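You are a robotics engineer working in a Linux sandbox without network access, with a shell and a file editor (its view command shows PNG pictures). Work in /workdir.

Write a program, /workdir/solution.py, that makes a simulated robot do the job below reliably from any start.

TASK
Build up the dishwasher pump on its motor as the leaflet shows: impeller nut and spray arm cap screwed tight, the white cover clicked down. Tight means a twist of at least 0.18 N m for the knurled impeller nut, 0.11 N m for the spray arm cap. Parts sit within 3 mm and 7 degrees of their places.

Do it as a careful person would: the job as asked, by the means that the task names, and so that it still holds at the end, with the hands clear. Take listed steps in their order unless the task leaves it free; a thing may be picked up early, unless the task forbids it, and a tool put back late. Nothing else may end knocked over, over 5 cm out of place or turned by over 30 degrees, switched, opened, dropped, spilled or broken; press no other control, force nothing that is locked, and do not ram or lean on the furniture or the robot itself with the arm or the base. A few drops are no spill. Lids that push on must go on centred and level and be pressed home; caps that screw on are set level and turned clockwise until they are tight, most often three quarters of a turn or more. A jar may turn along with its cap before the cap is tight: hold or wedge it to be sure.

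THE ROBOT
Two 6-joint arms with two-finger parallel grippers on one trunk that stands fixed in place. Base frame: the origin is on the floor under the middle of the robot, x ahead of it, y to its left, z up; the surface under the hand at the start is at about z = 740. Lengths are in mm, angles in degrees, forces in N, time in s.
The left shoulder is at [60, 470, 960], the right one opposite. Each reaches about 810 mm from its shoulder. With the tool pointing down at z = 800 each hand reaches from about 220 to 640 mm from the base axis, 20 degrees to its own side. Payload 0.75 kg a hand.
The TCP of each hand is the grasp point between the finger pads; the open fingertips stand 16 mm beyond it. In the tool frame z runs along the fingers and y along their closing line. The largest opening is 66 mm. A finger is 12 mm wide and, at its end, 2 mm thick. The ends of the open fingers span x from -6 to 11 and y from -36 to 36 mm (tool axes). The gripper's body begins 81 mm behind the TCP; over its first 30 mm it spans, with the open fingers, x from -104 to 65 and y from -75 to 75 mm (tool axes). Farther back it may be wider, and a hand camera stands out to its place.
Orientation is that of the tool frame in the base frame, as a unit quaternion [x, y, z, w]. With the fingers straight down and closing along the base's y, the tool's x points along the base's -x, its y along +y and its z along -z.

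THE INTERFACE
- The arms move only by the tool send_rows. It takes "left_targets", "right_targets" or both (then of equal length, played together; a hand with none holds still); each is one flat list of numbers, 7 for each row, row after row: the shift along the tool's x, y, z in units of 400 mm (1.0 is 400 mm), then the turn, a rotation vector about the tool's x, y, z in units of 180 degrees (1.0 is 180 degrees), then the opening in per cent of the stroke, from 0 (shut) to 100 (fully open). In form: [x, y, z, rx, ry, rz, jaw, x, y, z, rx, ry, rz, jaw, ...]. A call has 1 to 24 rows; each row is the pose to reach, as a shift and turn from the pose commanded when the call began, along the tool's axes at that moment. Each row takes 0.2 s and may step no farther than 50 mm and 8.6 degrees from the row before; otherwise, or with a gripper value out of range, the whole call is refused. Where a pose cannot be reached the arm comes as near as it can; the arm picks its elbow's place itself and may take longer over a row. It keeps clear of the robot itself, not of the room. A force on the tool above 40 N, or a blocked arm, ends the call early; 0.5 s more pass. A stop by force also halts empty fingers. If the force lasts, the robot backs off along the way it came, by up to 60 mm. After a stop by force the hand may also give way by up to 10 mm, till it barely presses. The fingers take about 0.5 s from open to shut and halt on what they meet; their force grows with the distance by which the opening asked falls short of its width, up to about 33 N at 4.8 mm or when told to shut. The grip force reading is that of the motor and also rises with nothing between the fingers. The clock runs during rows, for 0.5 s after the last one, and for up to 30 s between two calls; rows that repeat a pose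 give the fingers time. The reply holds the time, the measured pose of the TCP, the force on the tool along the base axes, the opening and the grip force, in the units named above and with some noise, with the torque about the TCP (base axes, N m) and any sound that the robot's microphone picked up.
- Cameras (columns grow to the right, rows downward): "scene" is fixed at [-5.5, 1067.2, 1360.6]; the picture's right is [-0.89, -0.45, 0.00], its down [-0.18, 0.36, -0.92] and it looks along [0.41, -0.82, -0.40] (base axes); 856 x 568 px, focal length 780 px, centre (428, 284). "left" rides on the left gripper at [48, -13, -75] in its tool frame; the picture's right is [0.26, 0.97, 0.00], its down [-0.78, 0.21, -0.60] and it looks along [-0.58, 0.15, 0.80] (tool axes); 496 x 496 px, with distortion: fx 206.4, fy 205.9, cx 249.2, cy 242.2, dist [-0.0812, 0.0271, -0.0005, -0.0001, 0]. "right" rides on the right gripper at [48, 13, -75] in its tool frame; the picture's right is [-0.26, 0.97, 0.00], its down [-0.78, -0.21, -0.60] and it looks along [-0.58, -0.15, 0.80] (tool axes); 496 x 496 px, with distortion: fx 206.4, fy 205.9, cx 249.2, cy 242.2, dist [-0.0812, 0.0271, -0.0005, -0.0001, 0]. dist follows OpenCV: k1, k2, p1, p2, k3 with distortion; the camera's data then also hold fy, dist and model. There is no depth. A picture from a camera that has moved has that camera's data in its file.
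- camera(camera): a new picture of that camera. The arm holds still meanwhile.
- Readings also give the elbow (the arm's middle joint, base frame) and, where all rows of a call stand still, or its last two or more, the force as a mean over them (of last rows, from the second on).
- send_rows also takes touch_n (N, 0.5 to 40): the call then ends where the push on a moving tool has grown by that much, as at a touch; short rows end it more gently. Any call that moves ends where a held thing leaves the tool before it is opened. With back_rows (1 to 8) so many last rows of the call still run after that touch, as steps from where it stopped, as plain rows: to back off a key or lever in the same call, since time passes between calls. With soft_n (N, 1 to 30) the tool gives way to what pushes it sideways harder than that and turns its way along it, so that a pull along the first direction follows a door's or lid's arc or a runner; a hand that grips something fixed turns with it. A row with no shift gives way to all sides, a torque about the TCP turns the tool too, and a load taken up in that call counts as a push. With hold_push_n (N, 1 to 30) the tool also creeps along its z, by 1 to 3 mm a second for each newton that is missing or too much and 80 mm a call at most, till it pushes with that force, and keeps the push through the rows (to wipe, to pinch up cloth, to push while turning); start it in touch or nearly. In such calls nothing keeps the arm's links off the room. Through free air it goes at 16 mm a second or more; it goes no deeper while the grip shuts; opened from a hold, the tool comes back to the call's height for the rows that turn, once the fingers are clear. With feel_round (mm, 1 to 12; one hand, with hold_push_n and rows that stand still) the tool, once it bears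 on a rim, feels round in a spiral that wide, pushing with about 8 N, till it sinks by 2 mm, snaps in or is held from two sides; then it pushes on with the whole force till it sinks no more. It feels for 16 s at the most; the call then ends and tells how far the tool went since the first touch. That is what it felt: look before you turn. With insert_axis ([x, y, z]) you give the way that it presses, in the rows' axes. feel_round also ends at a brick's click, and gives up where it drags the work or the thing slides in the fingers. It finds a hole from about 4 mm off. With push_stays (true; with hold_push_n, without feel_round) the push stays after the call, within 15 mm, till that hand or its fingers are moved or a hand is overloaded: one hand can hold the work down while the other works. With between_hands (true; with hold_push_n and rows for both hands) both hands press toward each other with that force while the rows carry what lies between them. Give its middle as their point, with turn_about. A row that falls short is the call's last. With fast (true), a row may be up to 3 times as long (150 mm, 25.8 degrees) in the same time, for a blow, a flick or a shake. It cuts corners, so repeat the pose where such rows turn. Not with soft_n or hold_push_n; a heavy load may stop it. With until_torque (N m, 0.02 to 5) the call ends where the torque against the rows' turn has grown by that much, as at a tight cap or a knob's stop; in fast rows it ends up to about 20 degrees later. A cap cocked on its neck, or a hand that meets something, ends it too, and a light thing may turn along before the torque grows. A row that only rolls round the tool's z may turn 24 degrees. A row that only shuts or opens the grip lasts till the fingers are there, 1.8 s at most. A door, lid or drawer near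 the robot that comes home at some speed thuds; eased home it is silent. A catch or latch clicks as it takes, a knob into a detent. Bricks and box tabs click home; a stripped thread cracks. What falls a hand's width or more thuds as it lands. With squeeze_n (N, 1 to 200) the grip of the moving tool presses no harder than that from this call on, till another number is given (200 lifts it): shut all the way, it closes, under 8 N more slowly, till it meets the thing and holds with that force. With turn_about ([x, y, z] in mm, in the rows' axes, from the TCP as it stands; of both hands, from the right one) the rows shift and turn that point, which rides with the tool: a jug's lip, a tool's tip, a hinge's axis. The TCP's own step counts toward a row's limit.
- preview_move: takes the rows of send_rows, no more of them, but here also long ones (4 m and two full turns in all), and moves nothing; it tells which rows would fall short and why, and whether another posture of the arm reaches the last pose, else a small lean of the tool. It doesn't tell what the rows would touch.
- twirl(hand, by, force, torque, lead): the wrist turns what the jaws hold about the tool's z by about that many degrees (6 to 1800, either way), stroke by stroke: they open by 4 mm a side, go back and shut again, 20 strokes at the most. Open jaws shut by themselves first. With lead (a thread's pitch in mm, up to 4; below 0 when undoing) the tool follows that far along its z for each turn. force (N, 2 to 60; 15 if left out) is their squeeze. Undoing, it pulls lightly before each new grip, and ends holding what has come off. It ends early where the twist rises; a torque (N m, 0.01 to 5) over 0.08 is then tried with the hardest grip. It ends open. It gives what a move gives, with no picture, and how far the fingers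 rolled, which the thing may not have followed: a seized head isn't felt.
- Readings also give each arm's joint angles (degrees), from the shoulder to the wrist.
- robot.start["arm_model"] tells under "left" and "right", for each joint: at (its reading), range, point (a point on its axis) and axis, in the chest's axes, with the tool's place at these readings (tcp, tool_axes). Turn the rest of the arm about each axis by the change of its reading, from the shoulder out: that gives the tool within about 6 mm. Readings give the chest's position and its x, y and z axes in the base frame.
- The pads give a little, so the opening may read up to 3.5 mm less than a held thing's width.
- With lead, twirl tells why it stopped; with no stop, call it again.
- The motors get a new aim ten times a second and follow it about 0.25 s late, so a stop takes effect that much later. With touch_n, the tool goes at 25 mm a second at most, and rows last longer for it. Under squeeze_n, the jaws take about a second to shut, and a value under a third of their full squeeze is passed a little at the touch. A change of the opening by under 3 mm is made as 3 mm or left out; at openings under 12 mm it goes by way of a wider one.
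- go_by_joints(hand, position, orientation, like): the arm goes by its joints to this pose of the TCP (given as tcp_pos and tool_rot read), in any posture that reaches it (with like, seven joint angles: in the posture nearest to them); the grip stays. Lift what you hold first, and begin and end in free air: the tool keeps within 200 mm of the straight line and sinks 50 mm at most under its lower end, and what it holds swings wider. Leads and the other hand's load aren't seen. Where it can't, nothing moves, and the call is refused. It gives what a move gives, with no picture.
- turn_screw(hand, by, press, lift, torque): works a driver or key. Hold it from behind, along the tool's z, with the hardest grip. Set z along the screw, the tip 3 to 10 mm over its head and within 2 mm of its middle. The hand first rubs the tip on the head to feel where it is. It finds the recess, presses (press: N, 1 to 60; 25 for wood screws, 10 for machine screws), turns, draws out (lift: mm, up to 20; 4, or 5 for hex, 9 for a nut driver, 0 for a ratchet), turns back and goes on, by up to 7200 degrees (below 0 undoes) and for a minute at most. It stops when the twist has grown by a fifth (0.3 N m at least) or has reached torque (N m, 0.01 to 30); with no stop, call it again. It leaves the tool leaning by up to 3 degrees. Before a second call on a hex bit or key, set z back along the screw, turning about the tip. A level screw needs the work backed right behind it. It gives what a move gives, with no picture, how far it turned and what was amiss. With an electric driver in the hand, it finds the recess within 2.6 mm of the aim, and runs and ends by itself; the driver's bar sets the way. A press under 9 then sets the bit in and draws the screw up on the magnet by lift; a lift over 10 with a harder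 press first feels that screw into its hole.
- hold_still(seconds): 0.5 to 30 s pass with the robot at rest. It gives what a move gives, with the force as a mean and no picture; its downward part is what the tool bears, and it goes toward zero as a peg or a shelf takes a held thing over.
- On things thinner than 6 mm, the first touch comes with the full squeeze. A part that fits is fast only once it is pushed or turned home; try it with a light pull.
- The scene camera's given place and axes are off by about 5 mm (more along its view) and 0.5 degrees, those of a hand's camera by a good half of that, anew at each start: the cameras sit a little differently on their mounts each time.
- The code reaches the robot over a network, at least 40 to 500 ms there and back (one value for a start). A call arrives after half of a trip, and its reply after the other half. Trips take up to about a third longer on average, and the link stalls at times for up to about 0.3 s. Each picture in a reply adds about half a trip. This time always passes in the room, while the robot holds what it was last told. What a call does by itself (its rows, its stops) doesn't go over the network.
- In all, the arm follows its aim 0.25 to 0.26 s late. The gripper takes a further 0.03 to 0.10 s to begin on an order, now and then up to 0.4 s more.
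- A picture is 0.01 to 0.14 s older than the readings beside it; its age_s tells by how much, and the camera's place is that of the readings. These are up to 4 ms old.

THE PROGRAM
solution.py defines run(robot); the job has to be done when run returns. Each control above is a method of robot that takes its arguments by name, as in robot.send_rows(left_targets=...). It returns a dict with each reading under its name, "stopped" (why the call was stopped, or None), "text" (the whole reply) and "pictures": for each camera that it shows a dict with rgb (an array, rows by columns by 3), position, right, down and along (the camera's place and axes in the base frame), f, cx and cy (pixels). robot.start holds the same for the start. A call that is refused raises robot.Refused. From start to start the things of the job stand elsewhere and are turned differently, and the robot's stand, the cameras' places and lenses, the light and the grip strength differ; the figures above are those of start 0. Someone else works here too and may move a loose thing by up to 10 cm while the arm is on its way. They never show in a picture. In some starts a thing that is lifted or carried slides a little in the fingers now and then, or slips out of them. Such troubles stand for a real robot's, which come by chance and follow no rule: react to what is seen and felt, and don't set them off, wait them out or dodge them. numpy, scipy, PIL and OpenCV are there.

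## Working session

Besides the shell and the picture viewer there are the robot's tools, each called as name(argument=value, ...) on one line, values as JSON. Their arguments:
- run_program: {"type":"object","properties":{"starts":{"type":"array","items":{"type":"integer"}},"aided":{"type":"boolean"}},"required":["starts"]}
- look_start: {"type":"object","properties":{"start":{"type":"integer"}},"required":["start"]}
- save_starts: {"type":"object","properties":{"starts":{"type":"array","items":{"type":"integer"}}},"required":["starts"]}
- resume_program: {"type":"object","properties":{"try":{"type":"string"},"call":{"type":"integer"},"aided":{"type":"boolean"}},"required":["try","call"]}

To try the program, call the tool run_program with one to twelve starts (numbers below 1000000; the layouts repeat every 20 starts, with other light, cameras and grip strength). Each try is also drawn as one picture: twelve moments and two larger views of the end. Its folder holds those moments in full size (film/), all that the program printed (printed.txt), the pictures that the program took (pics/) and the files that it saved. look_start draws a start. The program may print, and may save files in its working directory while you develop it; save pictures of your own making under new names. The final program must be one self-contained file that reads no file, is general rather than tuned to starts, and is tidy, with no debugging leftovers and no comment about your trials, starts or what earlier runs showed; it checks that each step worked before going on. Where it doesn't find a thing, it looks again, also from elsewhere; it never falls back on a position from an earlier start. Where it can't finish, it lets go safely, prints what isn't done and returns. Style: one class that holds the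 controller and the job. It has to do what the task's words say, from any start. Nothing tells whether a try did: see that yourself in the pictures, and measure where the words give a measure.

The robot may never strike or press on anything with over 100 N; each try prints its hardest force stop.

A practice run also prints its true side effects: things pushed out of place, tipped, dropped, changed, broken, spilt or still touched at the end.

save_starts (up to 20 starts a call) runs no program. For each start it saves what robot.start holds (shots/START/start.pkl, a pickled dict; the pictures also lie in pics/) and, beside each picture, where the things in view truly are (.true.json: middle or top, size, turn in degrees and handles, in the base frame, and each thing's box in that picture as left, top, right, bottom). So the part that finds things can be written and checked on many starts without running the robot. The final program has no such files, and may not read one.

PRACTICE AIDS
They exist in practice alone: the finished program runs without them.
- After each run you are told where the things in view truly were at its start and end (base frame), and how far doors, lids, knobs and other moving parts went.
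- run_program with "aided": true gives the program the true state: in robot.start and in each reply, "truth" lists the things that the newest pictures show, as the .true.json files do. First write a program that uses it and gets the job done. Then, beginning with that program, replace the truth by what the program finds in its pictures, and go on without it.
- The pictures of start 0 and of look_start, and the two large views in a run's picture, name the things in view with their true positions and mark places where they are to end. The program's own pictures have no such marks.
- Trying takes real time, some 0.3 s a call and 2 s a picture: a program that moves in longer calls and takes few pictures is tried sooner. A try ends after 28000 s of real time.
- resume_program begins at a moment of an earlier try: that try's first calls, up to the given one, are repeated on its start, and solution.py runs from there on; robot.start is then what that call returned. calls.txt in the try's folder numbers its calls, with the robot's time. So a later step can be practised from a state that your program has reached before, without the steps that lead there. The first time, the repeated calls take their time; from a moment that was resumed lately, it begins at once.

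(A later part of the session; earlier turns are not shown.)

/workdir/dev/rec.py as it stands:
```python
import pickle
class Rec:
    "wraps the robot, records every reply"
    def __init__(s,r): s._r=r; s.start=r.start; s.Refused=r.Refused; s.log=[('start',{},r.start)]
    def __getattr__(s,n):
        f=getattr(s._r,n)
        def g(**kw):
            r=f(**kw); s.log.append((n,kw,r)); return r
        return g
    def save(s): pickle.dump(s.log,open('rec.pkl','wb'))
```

```bash
cd /workdir; cat src/c_vision.py
```

```text
    # ------------------------------------------------------------------ pictures

    def view_of(self, hand, picture):
        """Prepares a hand camera's picture; its camera data are the arm's newest reading."""
        arm = self.arms[hand]
        place, axes = self.lens_reading(picture)
        axes = axes @ arm.given_mount[1].T
        place = place - axes @ arm.given_mount[0]
        arm.joints = self.joints(hand, place, axes)
        image = cv2.GaussianBlur(picture['rgb'].astype(np.float32), (0, 0), .7)
        view = Record(hand=hand, joints=arm.joints, image=image, field=edge_field(image),
                      gap=self.reply[hand + '_finger_gap'],
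                      matrix=np.array([[picture['f'], 0, picture['cx']],
                                       [0, picture.get('fy', picture['f']), picture['cy']], [0, 0, 1]]),
                      dist=np.array(picture.get('dist', np.zeros(5)), float))
        view.clear = self.clear_of_fingers(view)
        return view

    def lens(self, view, state=None):
        place, axes = self.tool(view.hand, view.joints, state)
        offset, frame = self.arms[view.hand].mount
        return place + axes @ offset, axes @ frame

    @staticmethod
    def project(view, points):
        """Pixels of points given in the camera's frame."""
        k1, k2, p1, p2, _ = view.dist
        depth = np.maximum(points[..., 2], .3 * np.hypot(points[..., 0], points[..., 1]) + 1e-6)
        x, y = points[..., 0] / depth, points[..., 1] / depth
        square = x * x + y * y
        gain = 1 + k1 * square + k2 * square ** 2
        bent = np.stack([x * gain + 2 * p1 * x * y + p2 * (square + 2 * x * x),
                         y * gain + 2 * p2 * x * y + p1 * (square + 2 * y * y)], -1)
        return bent * view.matrix.diagonal()[:2] + view.matrix[:2, 2]

    def trace(self, view, points, tangents):
        """Edge points in the picture: their pixels and normals, and how they move (in all, and
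        along the normals) per mm of shift and degree of turn about the camera's axes."""
        pixels = self.project(view, points)
        shift = np.stack([self.project(view, points + step) - pixels for step in np.eye(3) * .01], -1) * 100
        along = unit(np.einsum('nij,nj->ni', shift, tangents))
        normals = np.c_[-along[:, 1], along[:, 0]]
        motion = np.dstack([shift, np.radians(np.cross(points[:, None], shift))])
        return Record(pixels=pixels, normals=normals, motion=motion,
                      slope=np.einsum('ni,nij->nj', normals, motion))

    def clear_of_fingers(self, view):
        """Mask of the pixels that the gripper leaves free."""
        offset, frame = self.arms[view.hand].mount
        mask = np.ones(view.image.shape[:2], np.uint8)
        share = np.linspace(0, 1, 12)[:, None, None, None]
        for side, hull in itertools.product((-1, 1), FINGER_HULLS):
            corners = ((np.array(hull) + [0, view.gap / 2, 0]) * [1, side, 1] - offset) @ frame
            points = (corners[:, None] * share + corners * (1 - share)).reshape(-1, 3)
            points = points[points[:, 2] > .45 * np.hypot(points[:, 0], points[:, 1])]
            if len(points) > 2:
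                outline = cv2.convexHull(self.project(view, points).round().astype(np.int32))
                cv2.fillConvexPoly(mask, outline, 0)
        mask[int(.87 * len(mask)):] = 0
        return cv2.erode(mask, np.ones((7, 7), np.uint8), borderValue=0)

    @staticmethod
    def find_edges(view, drawn, window, falling=False):
        """Distance along each normal to the nearest clear edge, and a weight for it."""
        pixels, normals = drawn.pixels, drawn.normals
        steps = np.arange(-window - 1, window + 1.1, .5)
        line = pixels[:, None] + steps[:, None] * normals[:, None]
        across = np.c_[-normals[:, 1], normals[:, 0]][:, None]
        profile = sum(sample(view.image, line + k * across, cv2.INTER_CUBIC) for k in (-1, 0, 1)) / 3
        change = profile[:, 2:] - profile[:, :-2]
        strength = -change.mean(2) if falling else np.sqrt((change ** 2).mean(2))
        before, here, after = strength[:, :-2], strength[:, 1:-1], strength[:, 2:]
        steps = steps[2:-2]
        peaks = np.where((here >= before) & (here > after) & (here > 1.5), here, 0)
        best = np.argmax(np.sqrt(peaks) * np.exp(-(steps / window) ** 2), 1)
        before, here, after, peak = (a[np.arange(len(best)), best] for a in (before, here, after, peaks))
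        offset = steps[best] + .25 * np.clip((before - after) / (before - 2 * here + after - 1e-6), -1, 1)
        return offset, np.minimum(peak / 8, 1) / (1 + (offset / (.35 * window)) ** 2)

    def calibrate_mount(self, views):
        """Finds how a camera sits on its hand from the outlines of the open fingers."""
        arm = self.arms[views[0].hand]
        offset, frame = arm.given_mount

        def outline(view, offset, frame):
            points, tangents = [], []
            for side, (start, end, count) in itertools.product((-1, 1), FINGER_EDGES):
                line = (np.linspace(start, end, count) + [0, view.gap / 2, 0]) * [1, side, 1]
                points.append(line)
                tangents.append(np.gradient(line, axis=0) * side)
            return (np.vstack(points) - offset) @ frame, np.vstack(tangents) @ frame

        shifts = np.array(list(itertools.product(*(np.arange(-n, n + .1, .8) for n in (10, 8, 14)))))
        contrast = 0
        for view in views[-2:]:
            points, tangents = outline(view, offset, frame)
            normals = self.trace(view, points, tangents).normals
            pixels = self.project(view, points + shifts[:, None])
            grey = np.log(view.image.mean(2) + 30)
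            step = sample(grey, pixels - 2 * normals) - sample(grey, pixels + 2 * normals)
            contrast = contrast + np.clip(step, -.2, .6).mean(1)
        error = np.r_[shifts[contrast.argmax()], 0, 0, 0]
        prior = np.diag(1 / np.square([3, 3, 3, .3, .3, .3]))
        for window in (4, 3, 2, 1.5, 1.5, None):
            axes = frame @ turn(-error[3:])
            arm.mount = (offset - axes @ error[:3], axes)
            if window:
                info, pull = prior.copy(), -prior @ error
                for view in views:
                    drawn = self.trace(view, *outline(view, *arm.mount))
                    miss, weight = self.find_edges(view, drawn, window, falling=True)
                    info += 3 * drawn.slope.T @ (drawn.slope * weight[:, None])
                    pull += 3 * drawn.slope.T @ (miss * weight)
                error = error + np.linalg.solve(info, pull)
        for view in views:
            view.clear = self.clear_of_fingers(view)

    # ------------------------------------------------------------------ measuring

    def outline(self, view, name):
        """The edge points of a thing that the camera should see, in the thing's frame."""
        shape = SHAPES[name]
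        lens_place, lens_axes = self.lens(view)
        place, axes = self.pose(name)
        eye = (lens_place - place) @ axes
        points, tangents = [], []
        for radius, height in shape.circles:
            size = abs(radius) * view.matrix[0, 0] / np.linalg.norm(eye - height * UP)
            ring = circle(abs(radius), height, int(np.clip(2.5 * size, 16, 140)))
            points.append(ring)
            tangents.append(np.cross(UP, ring) / radius)
        aside = np.hypot(*eye[:2])
        for (radius, bottom, top), side in itertools.product(shape.walls, (-1, 1)):
            count = int(.4 * (top - bottom) * view.matrix[0, 0] * aside / np.sum((eye - top * UP) ** 2))
            if aside > 1.2 * radius and count:
                angle = np.arctan2(eye[1], eye[0]) + side * np.arccos(radius / aside)
                heights = bottom + (top - bottom) * (np.arange(count) + .5) / count
                points.append(radius * np.array([np.cos(angle), np.sin(angle), 0]) + heights[:, None] * UP)
                tangents.append(np.tile(side * UP, (count, 1)))
        points, tangents = np.vstack(points), np.vstack(tangents)
        facing = ~blocked(points, eye, shape.tubes, .25)
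        points, tangents = points[facing], tangents[facing]
        world = place + points @ axes.T
        seen = sample(view.clear, self.project(view, (world - lens_place) @ lens_axes)[None],
                      cv2.INTER_NEAREST)[0] > 0
        for other in self.support:
            if other != name and seen.any():
                origin, frame = self.pose(other)
                sight = (world - origin) @ frame, (lens_place - origin) @ frame
                seen &= ~blocked(*sight, SHAPES[other].tubes, .2)
                if other == 'spray arm':
                    seen &= ~behind_blades(*sight)
        return Record(points=points[seen], tangents=tangents[seen], share=seen.mean())

    def draw(self, view, name, outline):
        (lens_place, lens_axes), (place, axes) = self.lens(view), self.pose(name)
        frame = lens_axes.T @ axes
        return self.trace(view, outline.points @ frame.T + (place - lens_place) @ lens_axes,
                          outline.tangents @ frame.T)

    @staticmethod
    def agreement(view, pixels, normals):
        """How well the picture's edges run along each outline, from 0 to 1."""
        return (sample(view.field, pixels) * doubled(normals)).sum(2).mean(1)

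    def match(self, view, drawn, cov, limit):
        """The likely change of pose that best lays an outline on the picture's edges, and its fit.

        The search covers the three ways in which the outline is least certain, up to limit pixels.
        """
        few = slice(None, None, len(drawn.pixels) // 120 + 1)
        motion = drawn.motion[few]
        root = np.linalg.cholesky(cov + 1e-6 * np.eye(6))
        _, sizes, ways = np.linalg.svd(motion.reshape(-1, 6) @ root / np.sqrt(len(motion)), False)
        spans = np.minimum(2.7 * sizes[:3] + [1, 1, 0], limit)
        pace = max(.6, np.cbrt(np.prod(np.maximum(spans, 1)) / 2000))
        grid = np.stack(np.meshgrid(*(pace * np.arange(-n, n + 1) for n in spans // pace)), -1).reshape(-1, 3)
        far = ((grid / spans) ** 2).sum(1)
        changes = (grid[far <= 1] / sizes[:3]) @ ways[:3] @ root.T
        fits = self.agreement(view, drawn.pixels[few] + np.tensordot(changes, motion, (1, 2)), drawn.normals[few])
        best = np.argmax(fits - .05 * far[far <= 1])
        return changes[best], fits[best]

    def sensitivity(self, view, name):
        """How a thing shifts and turns in the camera's frame with each entry of the state."""
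        def relative(state):
            (lens_place, lens_axes), (place, axes) = self.lens(view, state), self.pose(name, state)
            return (place - lens_place) @ lens_axes, lens_axes.T @ axes

        support = self.support[name]
        keys = {name} if support == view.hand else {name, view.hand, support} - {'table'}
        place, axes = relative(self.state)
        slope = np.zeros((6, len(self.state)))
        for index in np.concatenate([self.slot[key] for key in keys]):
            state = self.state.copy()
            state[index] += .01
            moved, turned = relative(state)
            spin = turned @ axes.T
            spin = (spin - spin.T)[[2, 0, 1], [1, 2, 0]] / 2
            slope[:, index] = 100 * np.r_[moved - place - np.cross(spin, place), np.degrees(spin)]
        return slope

    def measure(self, view, names=None, search=24):
        """Corrects the belief by a picture of these things, or of all that are not in a hand.

        Gives the fit of each one that should be in view.
        """
        arm = self.arms[view.hand]
        if arm.last_view is not view:
            moved = 99 if arm.last_view is None else np.abs(view.joints - arm.last_view.joints).max()
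            keep = .9 * np.exp(-moved / 25)
            play = self.slot[view.hand][11:]
            self.state[play] *= keep
            self.cov[play, :] *= keep
            self.cov[:, play] *= keep
            self.cov[play, play] += (1 - keep ** 2) * ARM_SPREAD[11:] ** 2
            arm.last_view = view
        fits, used = {}, {}
        for name in names or [name for name in self.support if self.support[name] not in HANDS]:
            if np.linalg.norm(self.foot(name) - self.lens(view)[0]) > 480:
                continue
            outline = self.outline(view, name)
            if len(outline.points) < (16 if outline.share > .25 else 50):
                continue
            drawn = self.draw(view, name, outline)
            outline.slope = self.sensitivity(view, name)
            change, fits[name] = self.match(view, drawn, outline.slope @ self.cov @ outline.slope.T, search)
            if fits[name] > SEEN:
                outline.miss = drawn.slope @ change
                used[name] = outline
        start, prior = self.state.copy(), np.linalg.inv(self.cov)
        info = prior
        for window in (None, 3, 2, 1.5, 1.5) if used else ():
            info, pull = prior.copy(), prior @ (start - self.state)
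            for name, outline in used.items():
                drawn = self.draw(view, name, outline)
                if window:
                    miss, weight = self.find_edges(view, drawn, window)
                else:
                    miss, weight = outline.miss, np.full(len(outline.miss), .5)
                weight = weight * min(1, 40 / len(weight)) / .4 ** 2
                # Blur makes a thing look a little larger or smaller; that swelling is solved away.
                slope = np.c_[drawn.slope, np.ones(len(miss)), miss]
                sums = slope.T @ (slope * weight[:, None])
                sums -= np.outer(sums[6], sums[6]) / (sums[6, 6] + 1 / .25 ** 2)
                info += outline.slope.T @ sums[:6, :6] @ outline.slope
                pull += outline.slope.T @ sums[:6, 7]
            self.state = self.state + np.linalg.solve(info, pull)
        self.cov = np.linalg.inv(info)
        for name, outline in used.items():
            fits[name] = self.fit_of(view, name, outline)
        return fits

    def fit_of(self, view, name, outline=None):
        """How well a picture shows a thing just where it is believed to be."""
        outline = outline or self.outline(view, name)
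        if len(outline.points) < 16:
            return 0
        drawn = self.draw(view, name, outline)
        return self.agreement(view, drawn.pixels[None], drawn.normals)[0]

    def follow(self, view, name):
        """Measures a part anew where the picture shows that it has shifted.  Gives its fit."""
        fit = self.fit_of(view, name)
        for slack in (1, 4):
            kept = self.state.copy(), self.cov.copy()
            self.doubt(name, slack)
            better = self.measure(view, [name]).get(name, 0)
            if better > max(fit + .1, SEEN):
                fit = better
            else:
                self.state, self.cov = kept
        return fit

    # ------------------------------------------------------------------ finding

    def colour_fits(self, view, name):
        """Whether the picture has a thing's colour where the thing is believed to be."""
        shape, place = SHAPES[name], self.foot(name)
        lens_place, lens_axes = self.lens(view)
        colours = []
        for ring in (shape.face, (1.3 * radius_of(name) + 8, 0)):
            pixels = self.project(view, (place + circle(*ring, 32) - lens_place) @ lens_axes)[None]
            free = sample(view.clear, pixels, cv2.INTER_NEAREST) > 0
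            if not free.any():
                return False
            colours.append(np.median(sample(view.image, pixels)[free], 0) + 1)
        (red, green, blue), light = colours[0], colours[0].sum() / colours[1].sum()
        grey = colours[0].max() < 1.28 * colours[0].min()
        return {'black': grey and light < .78,
                'pale': grey and light > .95,
                'green': green > 1.1 * max(red, blue),
                'blue': blue > 1.45 * red and blue > 1.2 * green,
                'yellow': blue < .8 * green and .95 * green < red < 1.33 * green and light > .8,
                'red': red > 1.33 * max(green, blue)}[shape.colour]

    def candidates(self, view, name):
        """Places on the table where the picture shows circles like the thing's."""
        low, high = REGIONS[PARTS[name].hand if name in PARTS else name]
        mark = self.landmark(name)
        shape, cell = SHAPES[mark], 1.25
        lens_place, lens_axes = self.lens(view)
        rim = radius_of(name) + 5
        corner = np.array(low) - rim
        size = tuple(((np.array(high) + rim - corner) / cell).astype(int))
        ground = TRAY if name != 'motor' else TABLE if mark == name else TABLE + PARTS[mark].seat
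        votes = 0
        for height in {height for _, height in shape.circles}:
            plane = lens_axes.T @ np.c_[[cell, 0, 0], [0, cell, 0], np.r_[corner, ground + height] - lens_place]
            maps = cv2.initUndistortRectifyMap(view.matrix, view.dist, np.linalg.inv(plane), np.eye(3),
                                               size, cv2.CV_32FC1)
            field = edge_field(cv2.remap(view.image, *maps, cv2.INTER_LINEAR))
            field *= cv2.remap(view.clear, *maps, cv2.INTER_NEAREST)[..., None]
            for radius in (abs(r) / cell for r, z in shape.circles if z == height):
                half = int(radius) + 2
                grid = np.dstack(np.meshgrid(*[np.arange(-half, half + 1.)] * 2))
                band = np.exp(-(np.linalg.norm(grid, axis=2) - radius) ** 2)
                kernel = doubled(unit(grid)) * (band / band.sum() * np.sqrt(radius))[..., None]
                votes = votes + sum(cv2.filter2D(field[..., k], -1, kernel[..., k]) for k in (0, 1))
        peaks = np.argwhere((votes == cv2.dilate(votes, np.ones((9, 9), np.uint8))) & (votes > 0))
        peaks = peaks[np.argsort(-votes[tuple(peaks.T)])]
        places = corner + cell * peaks[:40, ::-1]
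        return places[((places > low) & (places < high)).all(1)][:15]

    def find(self, name, views):
        """Searches the pictures for a thing that stands free of the known ones, and measures it."""
        kept = self.state.copy(), self.cov.copy(), dict(self.support)
        taken = [(self.foot(other)[:2], .8 * (radius_of(other) + radius_of(name)))
                 for other in self.support if other != name and self.support[other] == 'table']
        mark, sightings = self.landmark(name), []
        for view in views:
            for place in self.candidates(view, name):
                if any(np.linalg.norm(place - middle) < least for middle, least in taken):
                    continue
                self.lay(name, place, 40)
                outline = self.outline(view, mark)
                share = outline.share * (1 if mark == name else 2)      # the stack hides half of its landmark
                if len(outline.points) >= 12 and share > .5 and self.colour_fits(view, mark):
                    fit = self.match(view, self.draw(view, mark, outline), np.diag([1, 1, 1, 0, 0, 0]), 2)[1]
                    if fit > SEEN:
                        sightings.append(Record(view=view, place=place, score=(fit - SEEN) * share))
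        for sighting in sightings:
            near = [s for s in sightings if np.linalg.norm(s.place - sighting.place) < 30]
            sighting.backing = 2 * sighting.score + sum(
                max([s.score for s in near if s.view is view], default=0) for view in views)
        best = max(sightings, key=lambda sighting: sighting.backing, default=None)
        if best is None or best.score < .15:
            self.state, self.cov, self.support = kept
            return False
        self.lay(name, best.place, 40)
        self.measure(best.view, [mark], search=3)
        for view in views:
            if view is not best.view:
                self.measure(view, [mark])
        if name == 'spray arm':
            self.find_blades(views)
        return True

    def find_blades(self, views):
        """Finds the direction in which the spray arm lies."""
        points = np.vstack([BLADE_EDGE * [x, y, 1] for x in (-1, 1) for y in (-1, 1)])
        hub, lenses = self.foot('spray arm'), [self.lens(view) for view in views]

        def fit(heading):
            axes, total = turn([0, 0, heading]), 0
            for view, (lens_place, lens_axes) in zip(views, lenses):
                drawn = self.trace(view, (hub + points @ axes.T - lens_place) @ lens_axes,
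                                   np.tile(axes[:, 0] @ lens_axes, (len(points), 1)))
                free = sample(view.clear, drawn.pixels[None], cv2.INTER_NEAREST)[0]
                total += self.agreement(view, drawn.pixels[None], drawn.normals * free[:, None])[0]
            return total

        self.blade = max(bearing(views[0].hand, hub) + np.arange(-90, 90, .5), key=fit)
```

```bash
cd /workdir; cat src/d_motion.py
```

```text
    # ------------------------------------------------------------------ moving

    def call(self, control, **arguments):
        """Runs one control of the robot and takes in its readings.  Gives the reason for a stop."""
        try:
            self.reply = getattr(self.robot, control)(**arguments)
        except self.robot.Refused as refusal:
            raise Trouble(f'a move was refused: {refusal}') from refusal
        self.listen(self.reply)
        for hand, arm in self.arms.items():
            arm.joints = self.joints(hand, *self.reading(hand))
        return self.reply['stopped']

    def listen(self, reply):
        """The cover snaps as it goes home, and pops as it comes off."""
        for sound in re.findall(r'snap|pop', reply['text'].partition('heard')[2]):
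            self.clicked = sound == 'snap'

    def drive(self, hand, joints, touching=False):
        """Takes an arm to these angles, leading each joint by its friction.

        What the joints miss by in free air corrects the leads.
        """
        arm, sign = self.arms[hand], -SIDE[hand]
        place, axes, _ = self.chain(hand, joints)
        reach = np.hypot(*(place - axes @ LINKS[4] - SHOULDER[hand])[:2])
        backward, forward = LEAD + LEAD_PER_MM * reach + arm.trim
        way = np.clip((joints - arm.joints) / LEAST_STEP, -1, 1)
        aim = joints + (forward + backward) / 2 + way * (forward - backward) / 2
        place, axes, _ = self.chain(hand, aim)
        stopped = self.call('go_by_joints', hand=hand, position=place.tolist(),
                            orientation=Rotation.from_matrix(axes).as_quat().tolist(),
                            like=np.insert(aim * [sign, 1, 1, sign, 1, sign], 2, 0).tolist())
        if stopped:
            raise Trouble(stopped)
        if not touching:
            miss = np.clip(joints - arm.joints, -.5, .5) * [way == -1, way == 1]
            arm.trim = np.clip(arm.trim + LEARNING * miss, -.8, .8)

    def relax(self, hand):
        """Lets an arm rest where it has got to, pressing on nothing."""
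        self.drive(hand, self.arms[hand].joints)

    def move(self, hand, place, axes, step=120, touching=False):
        """Takes the tool along a straight line to a pose, drawn in wherever that is out of reach."""
        start, frame = self.tool(hand)
        swing = turn_of(frame.T @ axes)
        count = int(max(np.linalg.norm(place - start) / step, np.linalg.norm(swing) / 30)) + 1
        for share in np.arange(1, count + 1) / count:
            goal = start + share * (place - start), frame @ turn(share * swing)
            while stretch(hand, *goal) > REACH + 9:
                goal[0][:2] += unit(SHOULDER[hand][:2] - goal[0][:2]) / 2
            self.drive(hand, self.solve(self.tool, hand, *goal, self.arms[hand].joints, calm=.06), touching)

    def settle(self, hand, place, axes):
        """Moves to a pose close by, several times if friction keeps the tool from getting there."""
        for _ in range(5):
            self.move(hand, place, axes, touching=True)
            if (np.abs(self.tool(hand)[0] - place) < (.7, .7, 1.5)).all():
                break

    def send(self, hand, rolls, **options):
        """Sends rows that only roll the tool and work its jaws.  Gives the reason for a stop."""
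        rows = [float(x) for roll in rolls for x in (0, 0, 0, 0, 0, roll / 180, self.arms[hand].jaw)]
        return self.call('send_rows', **{hand + '_targets': rows}, **options)

    def set_jaws(self, hand, gap, **options):
        jaw = float(np.clip(100 * gap / STROKE, 0, 100))
        if jaw != self.arms[hand].jaw or options:
            self.relax(hand)
            self.arms[hand].jaw = jaw
            self.send(hand, [0, 0], **options)

    def gap(self, hand):
        return self.reply[hand + '_finger_gap']

    @staticmethod
    def nearest_hand(place):
        return min(HANDS, key=lambda hand: np.linalg.norm(place - SHOULDER[hand]))

    def held(self, hand):
        return next((name for name, support in self.support.items() if support == hand), None)

    def safe_height(self, hand):
        """Height at which the tool, with what it holds, passes over everything."""
        held = self.held(hand)
        hang = max(18, self.tool(hand)[0][2] - self.foot(held)[2] if held else 0)
        tops = [self.foot(name)[2] + top_of(name) for name in self.support if name != held]
        return max(tops + [TABLE + top_of('motor')] + [TABLE + PARTS[n].seat + top_of(n) for n in self.done]) + hang + 24

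    def above(self, hand, place, axes):
        """A pose raised to a safe height."""
        return np.r_[place[:2], max(place[2], self.safe_height(hand))], axes

    def rise(self, hand):
        if self.tool(hand)[0][2] < self.safe_height(hand) - 5:
            self.move(hand, *self.above(hand, *self.tool(hand)), step=50)

    def travel(self, hand, place, axes, step=120):
        """Goes up, across and down to a pose; an empty hand opens wide on the way."""
        self.rise(hand)
        if not self.held(hand):
            self.set_jaws(hand, STROKE)
        if place[2] < self.safe_height(hand) - 5:
            self.move(hand, *self.above(hand, place, axes))
        self.move(hand, place, axes, step=step)

    def station(self, hand, x, y, z, lean):
        place = np.array([x, y * SIDE[hand], z], float)
        self.travel(hand, place, pointing(bearing(hand, place), lean))

    def take_turn(self, hand):
        """Parks the other hand, if it is not parked yet."""
        other = HANDS[hand == 'left']
        if np.linalg.norm(self.tool(other)[0] - np.multiply(PARK[:3], [1, SIDE[other], 1])) > 60:
            self.station(other, *PARK)

    # ------------------------------------------------------------------ looking

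    def picture(self, hand):
        reply = self.robot.camera(camera=hand)
        self.listen(reply)
        return self.view_of(hand, reply['pictures'][hand])

    def doubt(self, name, slack):
        """Allows that a thing has shifted by about so many mm, in the ways that it can."""
        ways = {'table': (1, 1, 0, 0, 0), 'motor': (.15, .15, 1, .7, .7)}.get(self.support[name], (.8, .3, 1, .5, 2))
        self.loosen(name, slack * np.array(ways))

    def check(self, view, name, slack):
        """Makes sure that a picture shows a thing within about so many mm of its believed place."""
        self.doubt(name, slack)
        if self.measure(view).get(self.landmark(name), 0) < SEEN:
            raise Trouble(f'the {name} is not where it was', name)

    def survey(self):
        """Looks over the table with both hands and finds the motor and the parts."""
        for hand in reversed(HANDS):
            views = []
            for station in SURVEY:
                self.station(hand, *station)
                views.append(self.picture(hand))
            self.station(hand, *PARK)
            self.calibrate_mount(views)
            names = [name for name in PARTS if PARTS[name].hand == hand] + ['motor'] * ('motor' not in self.support)
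            for name in sorted(names, key=lambda n: (SHAPES[n].colour in ('pale', 'black'), -radius_of(n))):
                self.find(name, views)
            for view in views:
                self.measure(view)
        self.spots = {name: self.foot(name) for name in self.support if name in PARTS}

    def search_table(self, name, near):
        """Looks for a thing on the table from more and more places.  Gives whether it is found."""
        hand = self.nearest_hand(near) if name == 'motor' else PARTS[name].hand
        x, y = near[0], near[1] * SIDE[hand]
        lean = least_lean(hand, np.r_[near[:2], 980])
        stations = sorted(SURVEY + SEARCH, key=lambda station: np.hypot(station[0] - x, station[1] - y))
        self.take_turn(hand)
        views = []
        for station in [(x, y, 980, lean)] * (lean < 35) + stations:
            self.station(hand, *station)
            views.append(self.picture(hand))
            self.measure(views[-1])
            if self.find(name, views[-3:]):
                return True
        return False

    def search_stack(self, name):
        """Looks for a part at any height on the shaft or tower.  Gives whether it is found."""
        part, hand = PARTS[name], PARTS[name].hand
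        place = np.r_[self.foot('motor')[:2], max(TABLE + part.mouth + top_of(name) + 35, self.safe_height(hand))]
        self.take_turn(hand)
        self.travel(hand, place, pointing(bearing(hand, place), least_lean(hand, place)))
        view = self.picture(hand)
        self.check(view, 'motor', 4)

        def fit(height):
            self.set_on_motor(name, height)
            return self.fit_of(view, name)

        self.set_on_motor(name, max(np.arange(part.seat, part.mouth + 6), key=fit))
        if self.follow(view, name) < CLEARLY_SEEN:
            del self.support[name]
        return name in self.support

    def search(self, name):
        """Finds a thing whose place is in doubt."""
        near = self.foot(name) if name in self.support else self.spots.get(name, np.array([450, 0, TABLE]))
        if name == 'motor':
            found = self.search_table(name, near)
        else:
            self.support.pop(name, None)
            at_motor = np.hypot(*(near - self.foot('motor'))[:2]) < 100
            found = at_motor and self.search_stack(name) or self.search_table(name, near) or self.search_stack(name)
        if not found:
            raise Trouble(f'the {name} is nowhere to be seen', name)
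```

```bash
cd /workdir; cat src/e_job.py; cat dev/harness.py; cat dev/build.py
```

```text
    # ------------------------------------------------------------------ gripping

    @staticmethod
    def grip_pose(foot, tip_height, heading, lean, aside=0):
        """Tool pose with an upright thing between the pads, and the fingertips this high over its foot."""
        axes = pointing(heading, lean)
        rise = tip_height + 3.8 * np.cos(np.radians(lean)) + 5 * np.sin(np.radians(lean))
        return foot + rise * UP - axes @ [3, aside, 13], axes

    def close_on(self, hand, name, tip_height, width, heading, lean, squeeze, aside=0):
        """Comes down over a thing, keeping an eye on it, and shuts the fingers."""
        def pose(above):
            return self.grip_pose(self.foot(name), tip_height + above, heading, lean, aside)

        clear = top_of(name) - tip_height
        self.travel(hand, *pose(clear + 45))
        self.check(self.picture(hand), name, 4)
        self.set_jaws(hand, width + 20)
        self.move(hand, *pose(clear + 8), step=25)
        self.check(self.picture(hand), name, 1)
        self.move(hand, *pose(5), step=12)
        self.settle(hand, *pose(0))
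        self.set_jaws(hand, 0, squeeze_n=squeeze)
        if not max(width - 5, 1.2) < self.gap(hand) < width + 2.5:
            raise Trouble(f'the fingers did not close on the {name}', name)

    def clearance(self, name, place, axes, gap):
        """Least distance from the hand at this pose to anything but the thing named."""
        finger = np.vstack([np.linspace(FINGER_HULLS[0][:4], FINGER_HULLS[0][4:], 6).reshape(-1, 3), FINGER_HULLS[1]])
        finger = finger + [0, gap / 2, 0]
        points = place + np.vstack([finger, finger * [1, -1, 1], BODY]) @ axes.T
        posts = [(self.foot(other), outer, top) for other in self.support if other != name
                 for _, outer, _, top in SHAPES[other].tubes]
        if 'spray arm' in self.support and name != 'spray arm':
            along = turn([0, 0, self.blade])[:, 0]
            posts += [(self.foot('spray arm') + out * along, 17, 16) for out in range(-140, 141, 14)]
        return min(np.hypot(np.maximum(np.hypot(*(points - foot)[:, :2].T) - radius, 0),
                            np.maximum(points[:, 2] - foot[2] - top, 0)).min() for foot, radius, top in posts)

    def plan_grip(self, name, aside, attempt):
        """Heading and lean for taking a part: clear of the others, and within reach at the motor too."""
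        part, hand, foot = PARTS[name], PARTS[name].hand, self.foot(name)
        over_motor = np.r_[self.foot('motor')[:2], self.stack_top() + part.grip + 28]
        lean_there = max(8, least_lean(hand, over_motor, self.working_heading(name)))

        def lean(heading):
            return max(lean_there, least_lean(hand, foot + (part.grip + 50) * UP, heading))

        def merit(heading):
            room = min(self.clearance(name, *self.grip_pose(foot, part.grip + above, heading, lean(heading), aside),
                                      part.width + 20) for above in (0, 30, 60))
            return min(room, 10) - abs(heading - wished) / 30 - (lean(heading) - lean_there) / 5

        wished = bearing(hand, foot) + (0, 0, 45, -45)[attempt % 4]
        heading = self.blade if name == 'spray arm' else max(bearing(hand, foot) + np.arange(-90, 91, 15), key=merit)
        return heading, lean(heading)

    def pick(self, name, attempt):
        part, hand = PARTS[name], PARTS[name].hand
        aside = SHAPES[name].face[0] if name == 'filter' else 0
        if name == 'spray arm':
            place = self.foot(name) + 150 * UP
            self.travel(hand, place, pointing(self.blade, least_lean(hand, place, self.blade)))
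            view = self.picture(hand)
            self.check(view, name, 4)
            self.find_blades([view])
        heading, lean = self.plan_grip(name, aside, attempt)
        self.close_on(hand, name, part.grip, part.width, heading, lean, part.squeeze, aside)
        origin, frame = self.tool(hand)
        level = turn([0, 0, heading])
        offset = (self.foot(name) - origin) @ frame
        offset[1] = aside
        if self.support[name] == 'table':
            self.spots[name] = self.foot(name)
        self.support[name], self.attitude[name] = hand, frame.T @ level
        self.forget(name, [*(frame @ offset @ level), 0, 0], [.8, .6, .8, .5, 1])
        self.move(hand, origin + 35 * UP, frame, step=20, touching=True)
        view = self.picture(hand)
        self.measure(view, [name])
        self.check_hold(view, name)

    def still_held(self, name):
        return self.gap(self.support[name]) > max(PARTS[name].width / 2 - 3, 1)

    def check_hold(self, view, name):
        if not self.still_held(name):
            raise Trouble(f'the {name} slipped out', name)
        if self.follow(view, name) < SEEN:
            raise Trouble(f'the {name} sits askew in the fingers', name)

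    def watch(self, name, slack):
        """Measures how a part sits in the fingers, and the motor, which may be so many mm off."""
        view = self.picture(self.support[name])
        self.check_hold(view, name)
        self.check(view, 'motor', slack)

    def working_heading(self, name):
        return BLADE_HEADING if name == 'spray arm' else bearing(PARTS[name].hand, self.foot('motor'))

    def carrying_pose(self, name, foot, axes=None):
        """Tool pose at which a held part has its foot at this place and, given no axes, stands upright."""
        hand = self.support[name]
        (origin, frame), (place, own) = self.tool(hand), self.pose(name)
        offset = (place - origin) @ frame
        if axes is None:
            axis = own[:, 2] @ frame
            ahead = unit(np.cross([0, 1, 0], axis))
            level = turn([0, 0, self.working_heading(name)])
            for lean in range(7):
                axes = level @ turn([0, -lean, 0]) @ np.array([ahead, np.cross(axis, ahead), axis])
                if stretch(hand, foot - axes @ offset, axes) <= REACH + 8:
                    break
            else:
                raise Trouble(f'the {name} cannot be brought there as it sits in the fingers', name)
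        return foot - axes @ offset, axes

    def let_go(self, hand, spread=10):
        """Opens the fingers a little and lifts them clear."""
        self.set_jaws(hand, self.gap(hand) + spread + 3)
        place, axes = self.tool(hand)
        self.move(hand, place + 8 * UP, axes, touching=True)
        self.move(hand, place + 20 * UP, axes)
        self.rise(hand)

    def put_back(self, name):
        """Sets a held part down where it lay."""
        part, hand, spot = PARTS[name], PARTS[name].hand, self.spots[name]
        heading = self.blade if name == 'spray arm' else bearing(hand, spot)
        axes = turn([0, 0, heading]) @ self.attitude[name].T
        self.travel(hand, *self.carrying_pose(name, spot + 30 * UP, axes))
        for height in range(20, -3, -3):
            place, _ = self.carrying_pose(name, spot + height * UP, axes)
            place[2] = max(place[2], spot[2] + part.grip + 14)
            self.move(hand, place, axes, touching=True)
            if self.tool(hand)[0][2] > place[2] + 4:
                break
        self.lay(name, spot, 5)
        self.let_go(hand)

    # ------------------------------------------------------------------ the motor

    def stack_top(self):
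        return max(self.foot(name)[2] + top_of(name) for name in ['motor'] + self.on_motor())

    def best_stand(self):
        """Where between the trays both hands get at the motor best, one of them upright."""
        here = self.foot('motor')
        left, right = ([spot for name, spot in self.spots.items() if PARTS[name].hand == hand] for hand in HANDS)
        front = sorted(spot[0] for spot in left + right)[1] - 25
        lane = np.arange(max(spot[1] for spot in right) + 140, min(spot[1] for spot in left) - 122, 6)

        def cost(place):
            near, far = sorted(stretch(hand, place + 190 * UP, pointing(0, 0)) for hand in HANDS)
            way = np.linalg.norm(place - here)
            return max(near, 560) + max(far, 590) / 3 + (way > 0) * (8 + .05 * way)

        return min([here] + [np.array([x, y, TABLE]) for x in np.arange(front, here[0], 10) for y in lane], key=cost)

    def drag(self, hand, way):
        """Slides what a hand grips along the table; the soft arm has to be aimed well ahead of it."""
        aim, axes = self.tool(hand)
        end, ahead = aim + way, unit(way)
        for _ in range(60):
            place = self.tool(hand)[0]
            rest = (end - place) * [1, 1, 0]
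            if rest @ ahead < 3 or np.linalg.norm(aim - place) > 60 or self.gap(hand) < 5:
                break
            aim = aim + np.clip(rest - ahead * max(rest @ ahead - 8, 0), -8, 8)
            self.move(hand, aim, axes, touching=True)

    def bring_motor(self):
        """Slides the motor, held low on its shaft, to where the hands can work on it."""
        height = max([64] + [PARTS[name].seat + top_of(name) + 3 for name in self.on_motor()])
        if height > 100 or np.linalg.norm(self.foot('motor') - self.stand) < 20:
            return
        goal = self.best_stand()
        for _ in range(4):
            here = self.foot('motor')
            if np.linalg.norm(goal - here) < 12:
                self.stand = here
                return
            hand = self.nearest_hand(here)
            self.take_turn(hand)
            self.close_on(hand, 'motor', height, 10, bearing(hand, here), least_lean(hand, here + 135 * UP), 200)
            here, start = self.foot('motor'), self.tool(hand)[0]
            self.drag(hand, goal - here)
            self.lay('motor', here + self.tool(hand)[0] - start, 3)
            self.let_go(hand, 20)
            self.set_jaws(hand, STROKE)
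            self.check(self.picture(hand), 'motor', 3)
        raise Trouble('the motor does not come along', 'motor')

    # ------------------------------------------------------------------ fitting

    def place_for(self, name, height):
        return np.r_[self.foot(PARTS[name].onto)[:2], TABLE + height]

    def lower(self, name, height, axes=None):
        """Moves a held part over its place, with its foot this high.  Gives what it then misses by."""
        self.move(self.support[name], *self.carrying_pose(name, self.place_for(name, height), axes),
                  step=15, touching=axes is not None)
        self.watch(name, .3)
        return self.foot(name) - self.place_for(name, height)

    def sink(self, name, height, axes):
        """Lowers a held part to this height.  Gives whether it gets there, rather than catching."""
        extra = 0
        for _ in range(3):
            miss = self.lower(name, height - extra, axes)[2] - extra
            if miss < 2.2 or self.reply[self.support[name] + '_contact_force'][2] > 4:
                break
            extra += 2
        return miss < 2.2

    def insert(self, name):
        """Carries the held part to the motor and down over the shaft or tower."""
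        part, hand = PARTS[name], PARTS[name].hand
        top = self.stack_top() - TABLE
        self.travel(hand, *self.carrying_pose(name, self.place_for(name, top + 20)))
        self.watch(name, 4)
        if part.mouth < top - 10:
            self.lower(name, top + 5)
        heights = sorted({max(part.mouth - depth, part.let_go) for depth in (2, 7, 16, 99)}, reverse=True)
        for _ in range(4):
            self.lower(name, part.mouth + 9)
            for _ in range(3):
                if np.hypot(*self.lower(name, part.mouth + 3)[:2]) < 1:
                    break
            axes = self.carrying_pose(name, self.place_for(name, part.mouth))[1]
            if all(self.sink(name, height, axes) for height in heights):
                return
        raise Trouble(f'the {name} does not go on', name)

    def check_seat(self, hand, name, height):
        """Makes sure that a part sits this high on the motor."""
        self.set_on_motor(name, height)
        self.set_jaws(hand, STROKE)
        view = self.picture(hand)
        self.check(view, 'motor', 1.5)
        there, best = self.fit_of(view, name), self.follow(view, name)
        miss = np.linalg.norm(self.foot(name) - self.foot('motor') - height * UP)
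        if best < SEEN or (miss > 3 and there < .6 * best):
            raise Trouble(f'the {name} is not on its seat', name)
        if miss > 2:
            self.set_on_motor(name, height)

    def unsettle_cover(self, lift):
        """Allows that the loose cover has shifted, with all that is on it."""
        riders = [name for name in self.on_motor() if 'cover' in (name, PARTS[name].onto)]
        for way, spread in enumerate((1.5, 1.5, lift)):
            slots = [self.slot[name][way] for name in riders]
            self.cov[np.ix_(slots, slots)] += spread ** 2

    def centre_cover(self, hand):
        """Shifts the loose cover onto the motor's axis, by its tower or the uppermost part on that."""
        name = self.on_motor()[-1]
        for other in self.done[list(PARTS).index('filter'):]:
            self.set_on_motor(other, PARTS[other].seat)
        self.loosen('filter', [1, 1, 0, 0, 0])
        self.unsettle_cover(.5)
        for side, slack in ((-60, 4), (60, 1), (0, 0)):
            axes = pointing(bearing(hand, self.foot('motor')) + side, 0)
            self.travel(hand, np.r_[self.foot('motor')[:2], self.safe_height(hand)] + 70 * axes[:, 0], axes)
            self.check(self.picture(hand), 'motor', slack)
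        self.close_on(hand, name, PARTS[name].grip, PARTS[name].width, self.blade, 0, 200)
        place, axes = self.tool(hand)
        for _ in range(6):
            self.move(hand, place + 6 * UP, axes, touching=True)
            self.unsettle_cover(2)
            self.check(self.picture(hand), 'motor', 0)
            offset = (self.foot('cover') - self.foot('motor')) * [1, 1, 0]
            if np.linalg.norm(offset) < .7:
                break
            place = place - .8 * offset
        self.move(hand, np.r_[self.tool(hand)[0][:2], place[2] - 1], axes, touching=True)
        self.let_go(hand)

    def press_cover(self, hand):
        """Pushes on the cover with a fingertip on each side of its tower, giving way to side forces."""
        place, axes = self.grip_pose(self.foot('cover'), 62, self.blade, 0)
        self.travel(hand, place, axes, step=25)
        for _ in range(22):
            force = np.array(self.reply[hand + '_contact_force'])
            if self.clicked or force[2] > 35:
                break
            place = place + np.r_[.15 * force[:2] * (force[2] > 8), -3]
            self.move(hand, place, axes, touching=True)
        self.relax(hand)
        self.rise(hand)

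    def click_down(self):
        """Presses the cover till it snaps, which it does only when it is centred."""
        hand = self.nearest_hand(self.foot('motor'))
        self.take_turn(hand)
        self.travel(hand, *self.grip_pose(self.foot('cover'), 135, self.blade, 0))
        view = self.picture(hand)
        self.check(view, 'motor', 4)
        if 'spray arm' in self.done:
            self.find_blades([view])
        for attempt in range(4):
            if attempt:
                self.centre_cover(hand)
            self.press_cover(hand)
            if self.clicked:
                self.unsettle_cover(1)
                return self.set_on_motor('cover', PARTS['cover'].seat)
        raise Trouble('the cover does not click')

    def screw(self, name):
        """Turns a part that rests on its thread till two strokes in a row end on its twist."""
        part, hand = PARTS[name], self.nearest_hand(self.foot('motor'))
        twist, push = THREADS[name]
        arm, firm = self.arms[hand], False
        heading = bearing(hand, self.foot('motor'))

        def pose(above, roll):
            return self.place_for(name, part.seat + 21.5 + above), pointing(heading + roll, 0)

        self.take_turn(hand)
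        self.travel(hand, *pose(45, 0))
        self.check(self.picture(hand), 'motor', 4)
        self.set_jaws(hand, part.width + 18)
        self.move(hand, *pose(8, 0), step=20)
        for _ in range(16):
            self.drive(hand, np.r_[arm.joints[:5], -140])
            self.doubt(name, 1.5)
            self.check(self.picture(hand), 'motor', 1)
            self.settle(hand, *pose(0, 140))
            self.set_jaws(hand, 0, squeeze_n=200)
            if abs(self.gap(hand) - part.width + 1) > 4:
                raise Trouble(f'the fingers did not close on the {name}', name)
            place, axes = self.tool(hand)
            self.move(hand, place - .5 * push * UP, axes, touching=True)
            stopped = self.send(hand, np.arange(1, 25) * (2 if firm else 12), hold_push_n=push, until_torque=twist)
            self.set_jaws(hand, part.width + 18)
            if stopped and 'torque grew' not in stopped:
                raise Trouble(stopped, name)
            if stopped and firm or part.onto == 'cover' and not self.clicked:
                break
            firm = bool(stopped)
        self.rise(hand)
        self.drive(hand, np.r_[arm.joints[:5], 0])
        if part.onto == 'cover' and not self.clicked:
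            raise Trouble('the cover came loose')
        if not (stopped and firm):
            raise Trouble(f'the {name} does not get tight', name)
        self.check_seat(hand, name, part.seat)

    def fit(self, name, attempt):
        """Does what is left to do to get a part in place."""
        part, hand = PARTS[name], PARTS[name].hand
        for thing in ('motor', name):
            if thing not in self.support:
                self.search(thing)
        self.bring_motor()
        if self.support[name] != 'motor' or self.foot(name)[2] > TABLE + (part.let_go if name in THREADS else part.seat) + 3:
            self.take_turn(hand)
            self.pick(name, attempt)
            self.insert(name)
            if name == 'spray arm':
                self.blade = BLADE_HEADING
            height = part.let_go if name in THREADS else part.seat
            self.set_on_motor(name, height)
            self.let_go(hand)
            self.check_seat(hand, name, height)
        if 'cover' in self.on_motor() and not self.clicked:
            self.click_down()
        if name in THREADS:
            self.screw(name)

    # ------------------------------------------------------------------ the job

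    def free_hands(self):
        """Puts down what a hand holds, opens the fingers and lifts them clear."""
        for hand in HANDS:
            name = self.held(hand)
            if name and self.still_held(name):
                self.put_back(name)
            elif name:
                self.lay(name, self.foot(name), 50)
            if self.arms[hand].jaw == 0:
                self.let_go(hand)
            self.rise(hand)

    def recover(self, trouble):
        """Gets back to free hands, with every thing at a known place."""
        held = [self.held(hand) for hand in HANDS]
        self.free_hands()
        for name in ('motor', *PARTS):
            if name in (trouble.lost, *held) or (name == 'motor' and name not in self.support):
                self.search(name)

    def complete(self, name):
        """Fits a part, starting over whenever a step goes wrong.  Gives whether it is in place."""
        trouble = None
        for attempt in range(ATTEMPTS):
            try:
                if trouble:
                    self.recover(trouble)
                self.fit(name, attempt)
                return True
            except Trouble as new:
                print(f'{name}: {new}')
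                trouble = new
        return False

    def run(self):
        self.survey()
        for name in PARTS:
            if not self.complete(name):
                break
            self.done.append(name)
        try:
            self.free_hands()
            for hand in HANDS:
                self.station(hand, *PARK)
        except Trouble as trouble:
            print(f'The hands are not parked: {trouble}')
        left = [name for name in PARTS if name not in self.done]
        print('Not done: ' + ', '.join(left) if left else 'The pump is built up.')


def run(robot):
    PumpBuilder(robot).run()
"practice harness: logs, compares with the truth where there is one"
import sys, pickle, traceback, time; sys.path[:0]=['/workdir/dev']
import numpy as np, build
from build import TN
from rec import Rec
np.set_printoptions(precision=1,suppress=True,linewidth=200)
J=build.load()
class B(J.PumpBuilder):
    out=None; verbose=False
    def say(s,*a): print(f"[{len(s.robot.log)-1}]",*a,file=s.out,flush=True)
    def truth(s,name):
        T=[t for t in (s.robot.log[-1][2].get('truth') or []) if t['name']==TN[name]]
        if not T: return None
        return min(T,key=lambda t:np.linalg.norm(np.r_[t['centre'][:2],t['foot_top_z'][0]]-s.foot(name)))
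    def show(s,name,hand='left'):
        if name not in s.support: return name+' lost'
        p,R=s.pose(name); m=s.foot('motor') if 'motor' in s.support else np.zeros(3); t=s.truth(name); tm=s.truth('motor') if 'motor' in s.support else None
        if name=='motor': m=np.zeros(3); tm=dict(centre=[0,0])
        o="%.1f %.1f %.1f t%.1f"%(*(p-m)[:2],p[2]-740,np.degrees(np.arccos(R[2,2])))
        if t and tm: o+=f" ({t['centre'][0]-tm['centre'][0]:.0f} {t['centre'][1]-tm['centre'][1]:.0f} {t['foot_top_z'][0]-740:.0f} t{t['tilt']})"
        return o
    def picture(s,hand):
        s.flush(); v=super().picture(hand); v.call=len(s.robot.log)-1; s.pending=v; return v
    def flush(s):
        v=s.pending; s.pending=None
        if v is None or not s.cur or s.cur not in s.support: return
        f=lambda n:('%.2f'%s.fit_of(v,n))[1:] if n in s.support else '-'
        s.say(' ',s.show(s.cur),f(s.cur),'m'+f(s.landmark('motor')),'g%.1f'%s.gap(v.hand),'Fz%.0f'%s.reply[v.hand+'_contact_force'][2],*s.notes); s.notes=[]
        s.snaps[v.call]=(s.state.copy(),dict(s.support),dict(s.attitude),v.hand,v.joints,v.gap,s.cur)
    def follow(s,view,name):
        p=s.foot(name); f0=s.fit_of(view,name); f=super().follow(view,name)
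        if (p!=s.foot(name)).any(): s.notes.append(f'SHIFT{s.foot(name)-p}{f0:.2f}>{f:.2f}')
        return f
    def call(s,control,**k):
        s.flush(); r=super().call(control,**k); h=[l for l in s.reply['text'].splitlines() if 'heard' in l or 'short' in l or 'reach' in l]
        if r or h: s.say('  STOP',(r or '')[:110],h)
        s.states[len(s.robot.log)-1]=s.dump()
        if s.verbose and s.cur:
            hd=k.get('hand') or ('left' if 'left_targets' in k else 'right'); t=s.truth(s.cur); s.say('      ',control[:4],s.reply[hd+'_tcp_pos'],s.reply[hd+'_contact_force'],s.reply[hd+'_wrist_torque'],s.gap(hd),t and (t['centre'],t['foot_top_z'],t['tilt'],t['yaw']))
        return r
    def send(s,hand,rolls,**k):
        q=s.arms[hand].joints[5]; r=super().send(hand,rolls,**k)
        if 'until_torque' in k: s.say('   stroke',round(s.arms[hand].joints[5]-q),'T',s.reply[hand+'_wrist_torque'],'F',s.reply[hand+'_contact_force'],s.tool(hand)[0]-s.foot('motor'),'gap',s.gap(hand))
        elif k: s.say('   shut',s.gap(hand),'tool miss',s.tool(hand)[0]-s.goal,'F',s.reply[hand+'_contact_force'])
        return r
    def move(s,hand,place,axes,**k):
        s.goal=place; super().move(hand,place,axes,**k); s.misses.append((len(s.robot.log)-1,hand,k,(s.tool(hand)[0]-place)@J.turn([0,0,J.bearing(hand,place)]),s.arms[hand].trim.copy(),J.stretch(hand,place,axes)))
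    def dump(s):
        d={k:v for k,v in s.__dict__.items() if k not in('robot','reply','out','snaps','states','last_view','arms','misses','pending','notes')}
        d['arms']={h:{k:(None if k=='last_view' else v) for k,v in vars(a).items()} for h,a in s.arms.items()}
        return pickle.dumps(d)
    def restore(s,run,call):
        d=pickle.loads(pickle.load(open(f'/workdir/runs/{run}/dbg.pkl','rb'))['states'][call]); d['arms']={h:J.Record(**a) for h,a in d['arms'].items()}; s.__dict__.update(d)
def traced(name):
    def f(s,*a,**k):
        s.flush()
        if name=='lower': s.notes.append(f'->{a[1]:.0f}')
        elif name in('bring_motor','best_stand') or name=='click_down' and s.clicked: pass
        elif name=='close_on': s.say(name,a[0],'head %.0f lean %.0f'%(a[4],a[5]))
        elif name not in('cover_offset','let_go','insert','fit','recover'): s.say(name,*[x if not isinstance(x,float) else round(x,1) for x in a if isinstance(x,(str,int,float))])
        if name in('pick','screw'): s.cur=a[0]
        if name in('centre_cover','click_down'): s.cur='cover'
        if name=='search' or name=='close_on' and s.cur!='cover': s.cur=a[name=='close_on']
        try: r=getattr(J.PumpBuilder,name)(s,*a,**k)
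        except J.Trouble as e:
            if not hasattr(e,'said'): e.said=1; s.flush(); s.say('TROUBLE',e); print(len(s.robot.log)-1,end=' ')
            raise
        s.flush()
        if name=='roll': s.say('   q6',s.arms[a[0]].joints[5].round(),s.reply[a[0]+'_wrist_torque'],s.reply[a[0]+'_contact_force'],s.tool(a[0])[0]-s.foot('motor'),s.show(s.cur))
        if name=='best_stand' and np.linalg.norm(r-s.foot('motor'))>8: s.say('drag',s.foot('motor'),'->',r)
        if name in('centre_cover','press_cover'): s.say('   cover',s.show('cover'))
        if name=='search': s.say('found',s.show(a[0]))
        if name=='pick' and a[0]=='spray arm': s.say('blade',s.blade)
        return r
    setattr(B,name,f)
for n in 'survey search close_on pick let_go best_stand bring_motor insert lower check_seat press_cover click_down centre_cover screw roll put_back recover fit'.split():
    if hasattr(J.PumpBuilder,n): traced(n)
def make(robot,call=None):
    r=Rec(robot)
    if call is None: b=B(r)
    else: r.log=[('-',{},{})]*call+r.log; b=B.__new__(B); b.robot=r; b.reply=r.start
    b.out=open('trace.txt','w'); b.cur=None; b.snaps={}; b.pending=None; b.notes=[]; b.misses=[]; b.states={}; return b
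def finish(b):
    b.flush(); b.robot.save(); pickle.dump(dict(snaps=b.snaps,misses=b.misses,states=b.states,mounts={h:a.mount for h,a in b.arms.items()}),open('dbg.pkl','wb')); print('calls',len(b.robot.log),'clock',b.reply['clock'],'cpu',round(time.process_time()))
def run(robot,job=None,call=None):
    b=make(robot,call)
    try: (job or B.run)(b)
    except J.Trouble: pass
    except Exception: print(traceback.format_exc()[-900:])
    finally: finish(b)

def resume(robot,run_,call,prepare=None,attempts=3,done=(),state=None):
    "goes on with the job from the belief that an earlier try had after that call"
    def job(b):
        b.restore(run_,state or call); skip=list(b.done)+list(done); b.done=[]; J.ATTEMPTS=attempts; b.states[call]=b.dump()
        B.survey=lambda s:None; real=B.complete; B.complete=lambda s,n: n in skip or real(s,n)
        if prepare: prepare(b)
        b.run()
    run(robot,job,call)
import glob
def text(): return ''.join(open(f).read() for f in sorted(glob.glob('/workdir/src/*.py')))
def load():
    import types; m=types.ModuleType('job'); t=text(); open('/workdir/tmp/job.py','w').write(t); exec(compile(t,'/workdir/tmp/job.py','exec'),m.__dict__); return m
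TN={'motor':'dishwasher pump motor','seal':'shaft seal','green impeller':'green drain impeller','plate':'pump plate','washer':'brass washer','blue impeller':'blue wash impeller','nut':'knurled impeller nut','filter':'mesh filter','cover':'pump cover','lower ring':'red bearing ring','upper ring':'red bearing ring','spray arm':'spray arm','cap':'spray arm cap'}
```

run_program(starts=[0], aided=true)

```text
start 0: the program ran to its end; ended at 855 s after 898 calls; force stops 0; side effects: none; picture: runs/040_start0/film.png
truly, at the start (base frame, mm): dishwasher pump motor middle [613.0, -53.0, 801.0], turned 12.0 degrees; shaft seal middle [410.0, 107.0, 748.0], turned -90.0 degrees; green drain impeller middle [420.0, 187.0, 758.0], turned -90.0 degrees; pump plate middle [435.0, 297.0, 750.0], turned -90.0 degrees; brass washer middle [480.0, 107.0, 748.0], turned -90.0 degrees; blue wash impeller middle [565.0, 137.0, 754.0], turned -90.0 degrees; mesh filter middle [609.0, 304.0, 766.0], turned -16.0 degrees; red bearing ring middle [498.0, -249.0, 748.0], turned -89.0 degrees; red bearing ring middle [464.0, -352.0, 748.0], turned 59.0 degrees; spray arm middle [532.0, -434.0, 753.0], turned 1.0 degrees; knurled impeller nut middle [645.0, 137.0, 750.0], turned -90.0 degrees; pump cover middle [609.0, -287.0, 795.0], turned -89.0 degrees; spray arm cap middle [419.0, -291.0, 757.0], turned -89.0 degrees; wide pump tray middle [525.0, 222.0, 746.0], turned -90.0 degrees; spray arm tray middle [530.0, -349.0, 746.0], turned -89.0 degrees
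truly, at the end (base frame, mm): dishwasher pump motor middle [394.0, -54.0, 801.0], turned 7.0 degrees; pump plate middle [394.0, -53.0, 816.0], turned -117.0 degrees; blue wash impeller middle [394.0, -53.0, 842.0], turned -115.0 degrees; mesh filter middle [394.0, -54.0, 809.0], turned -54.0 degrees; red bearing ring middle [394.0, -54.0, 902.0], turned -66.0 degrees; red bearing ring middle [394.0, -54.0, 876.0], turned 92.0 degrees; spray arm middle [394.0, -54.0, 889.0], turned 13.0 degrees; knurled impeller nut middle [394.0, -54.0, 858.0], turned -128.0 degrees; pump cover middle [394.0, -54.0, 865.0], turned -58.0 degrees; spray arm cap middle [394.0, -54.0, 921.0], turned -78.0 degrees; spray arm tray middle [530.0, -349.0, 746.0], turned -89.0 degrees; wide pump tray middle [525.0, 222.0, 746.0], turned -90.0 degrees
197 plate: the plate is not where it was
821 cap: the cover came loose
The pump is built up.
calls 899 clock 854.8 cpu 39
```

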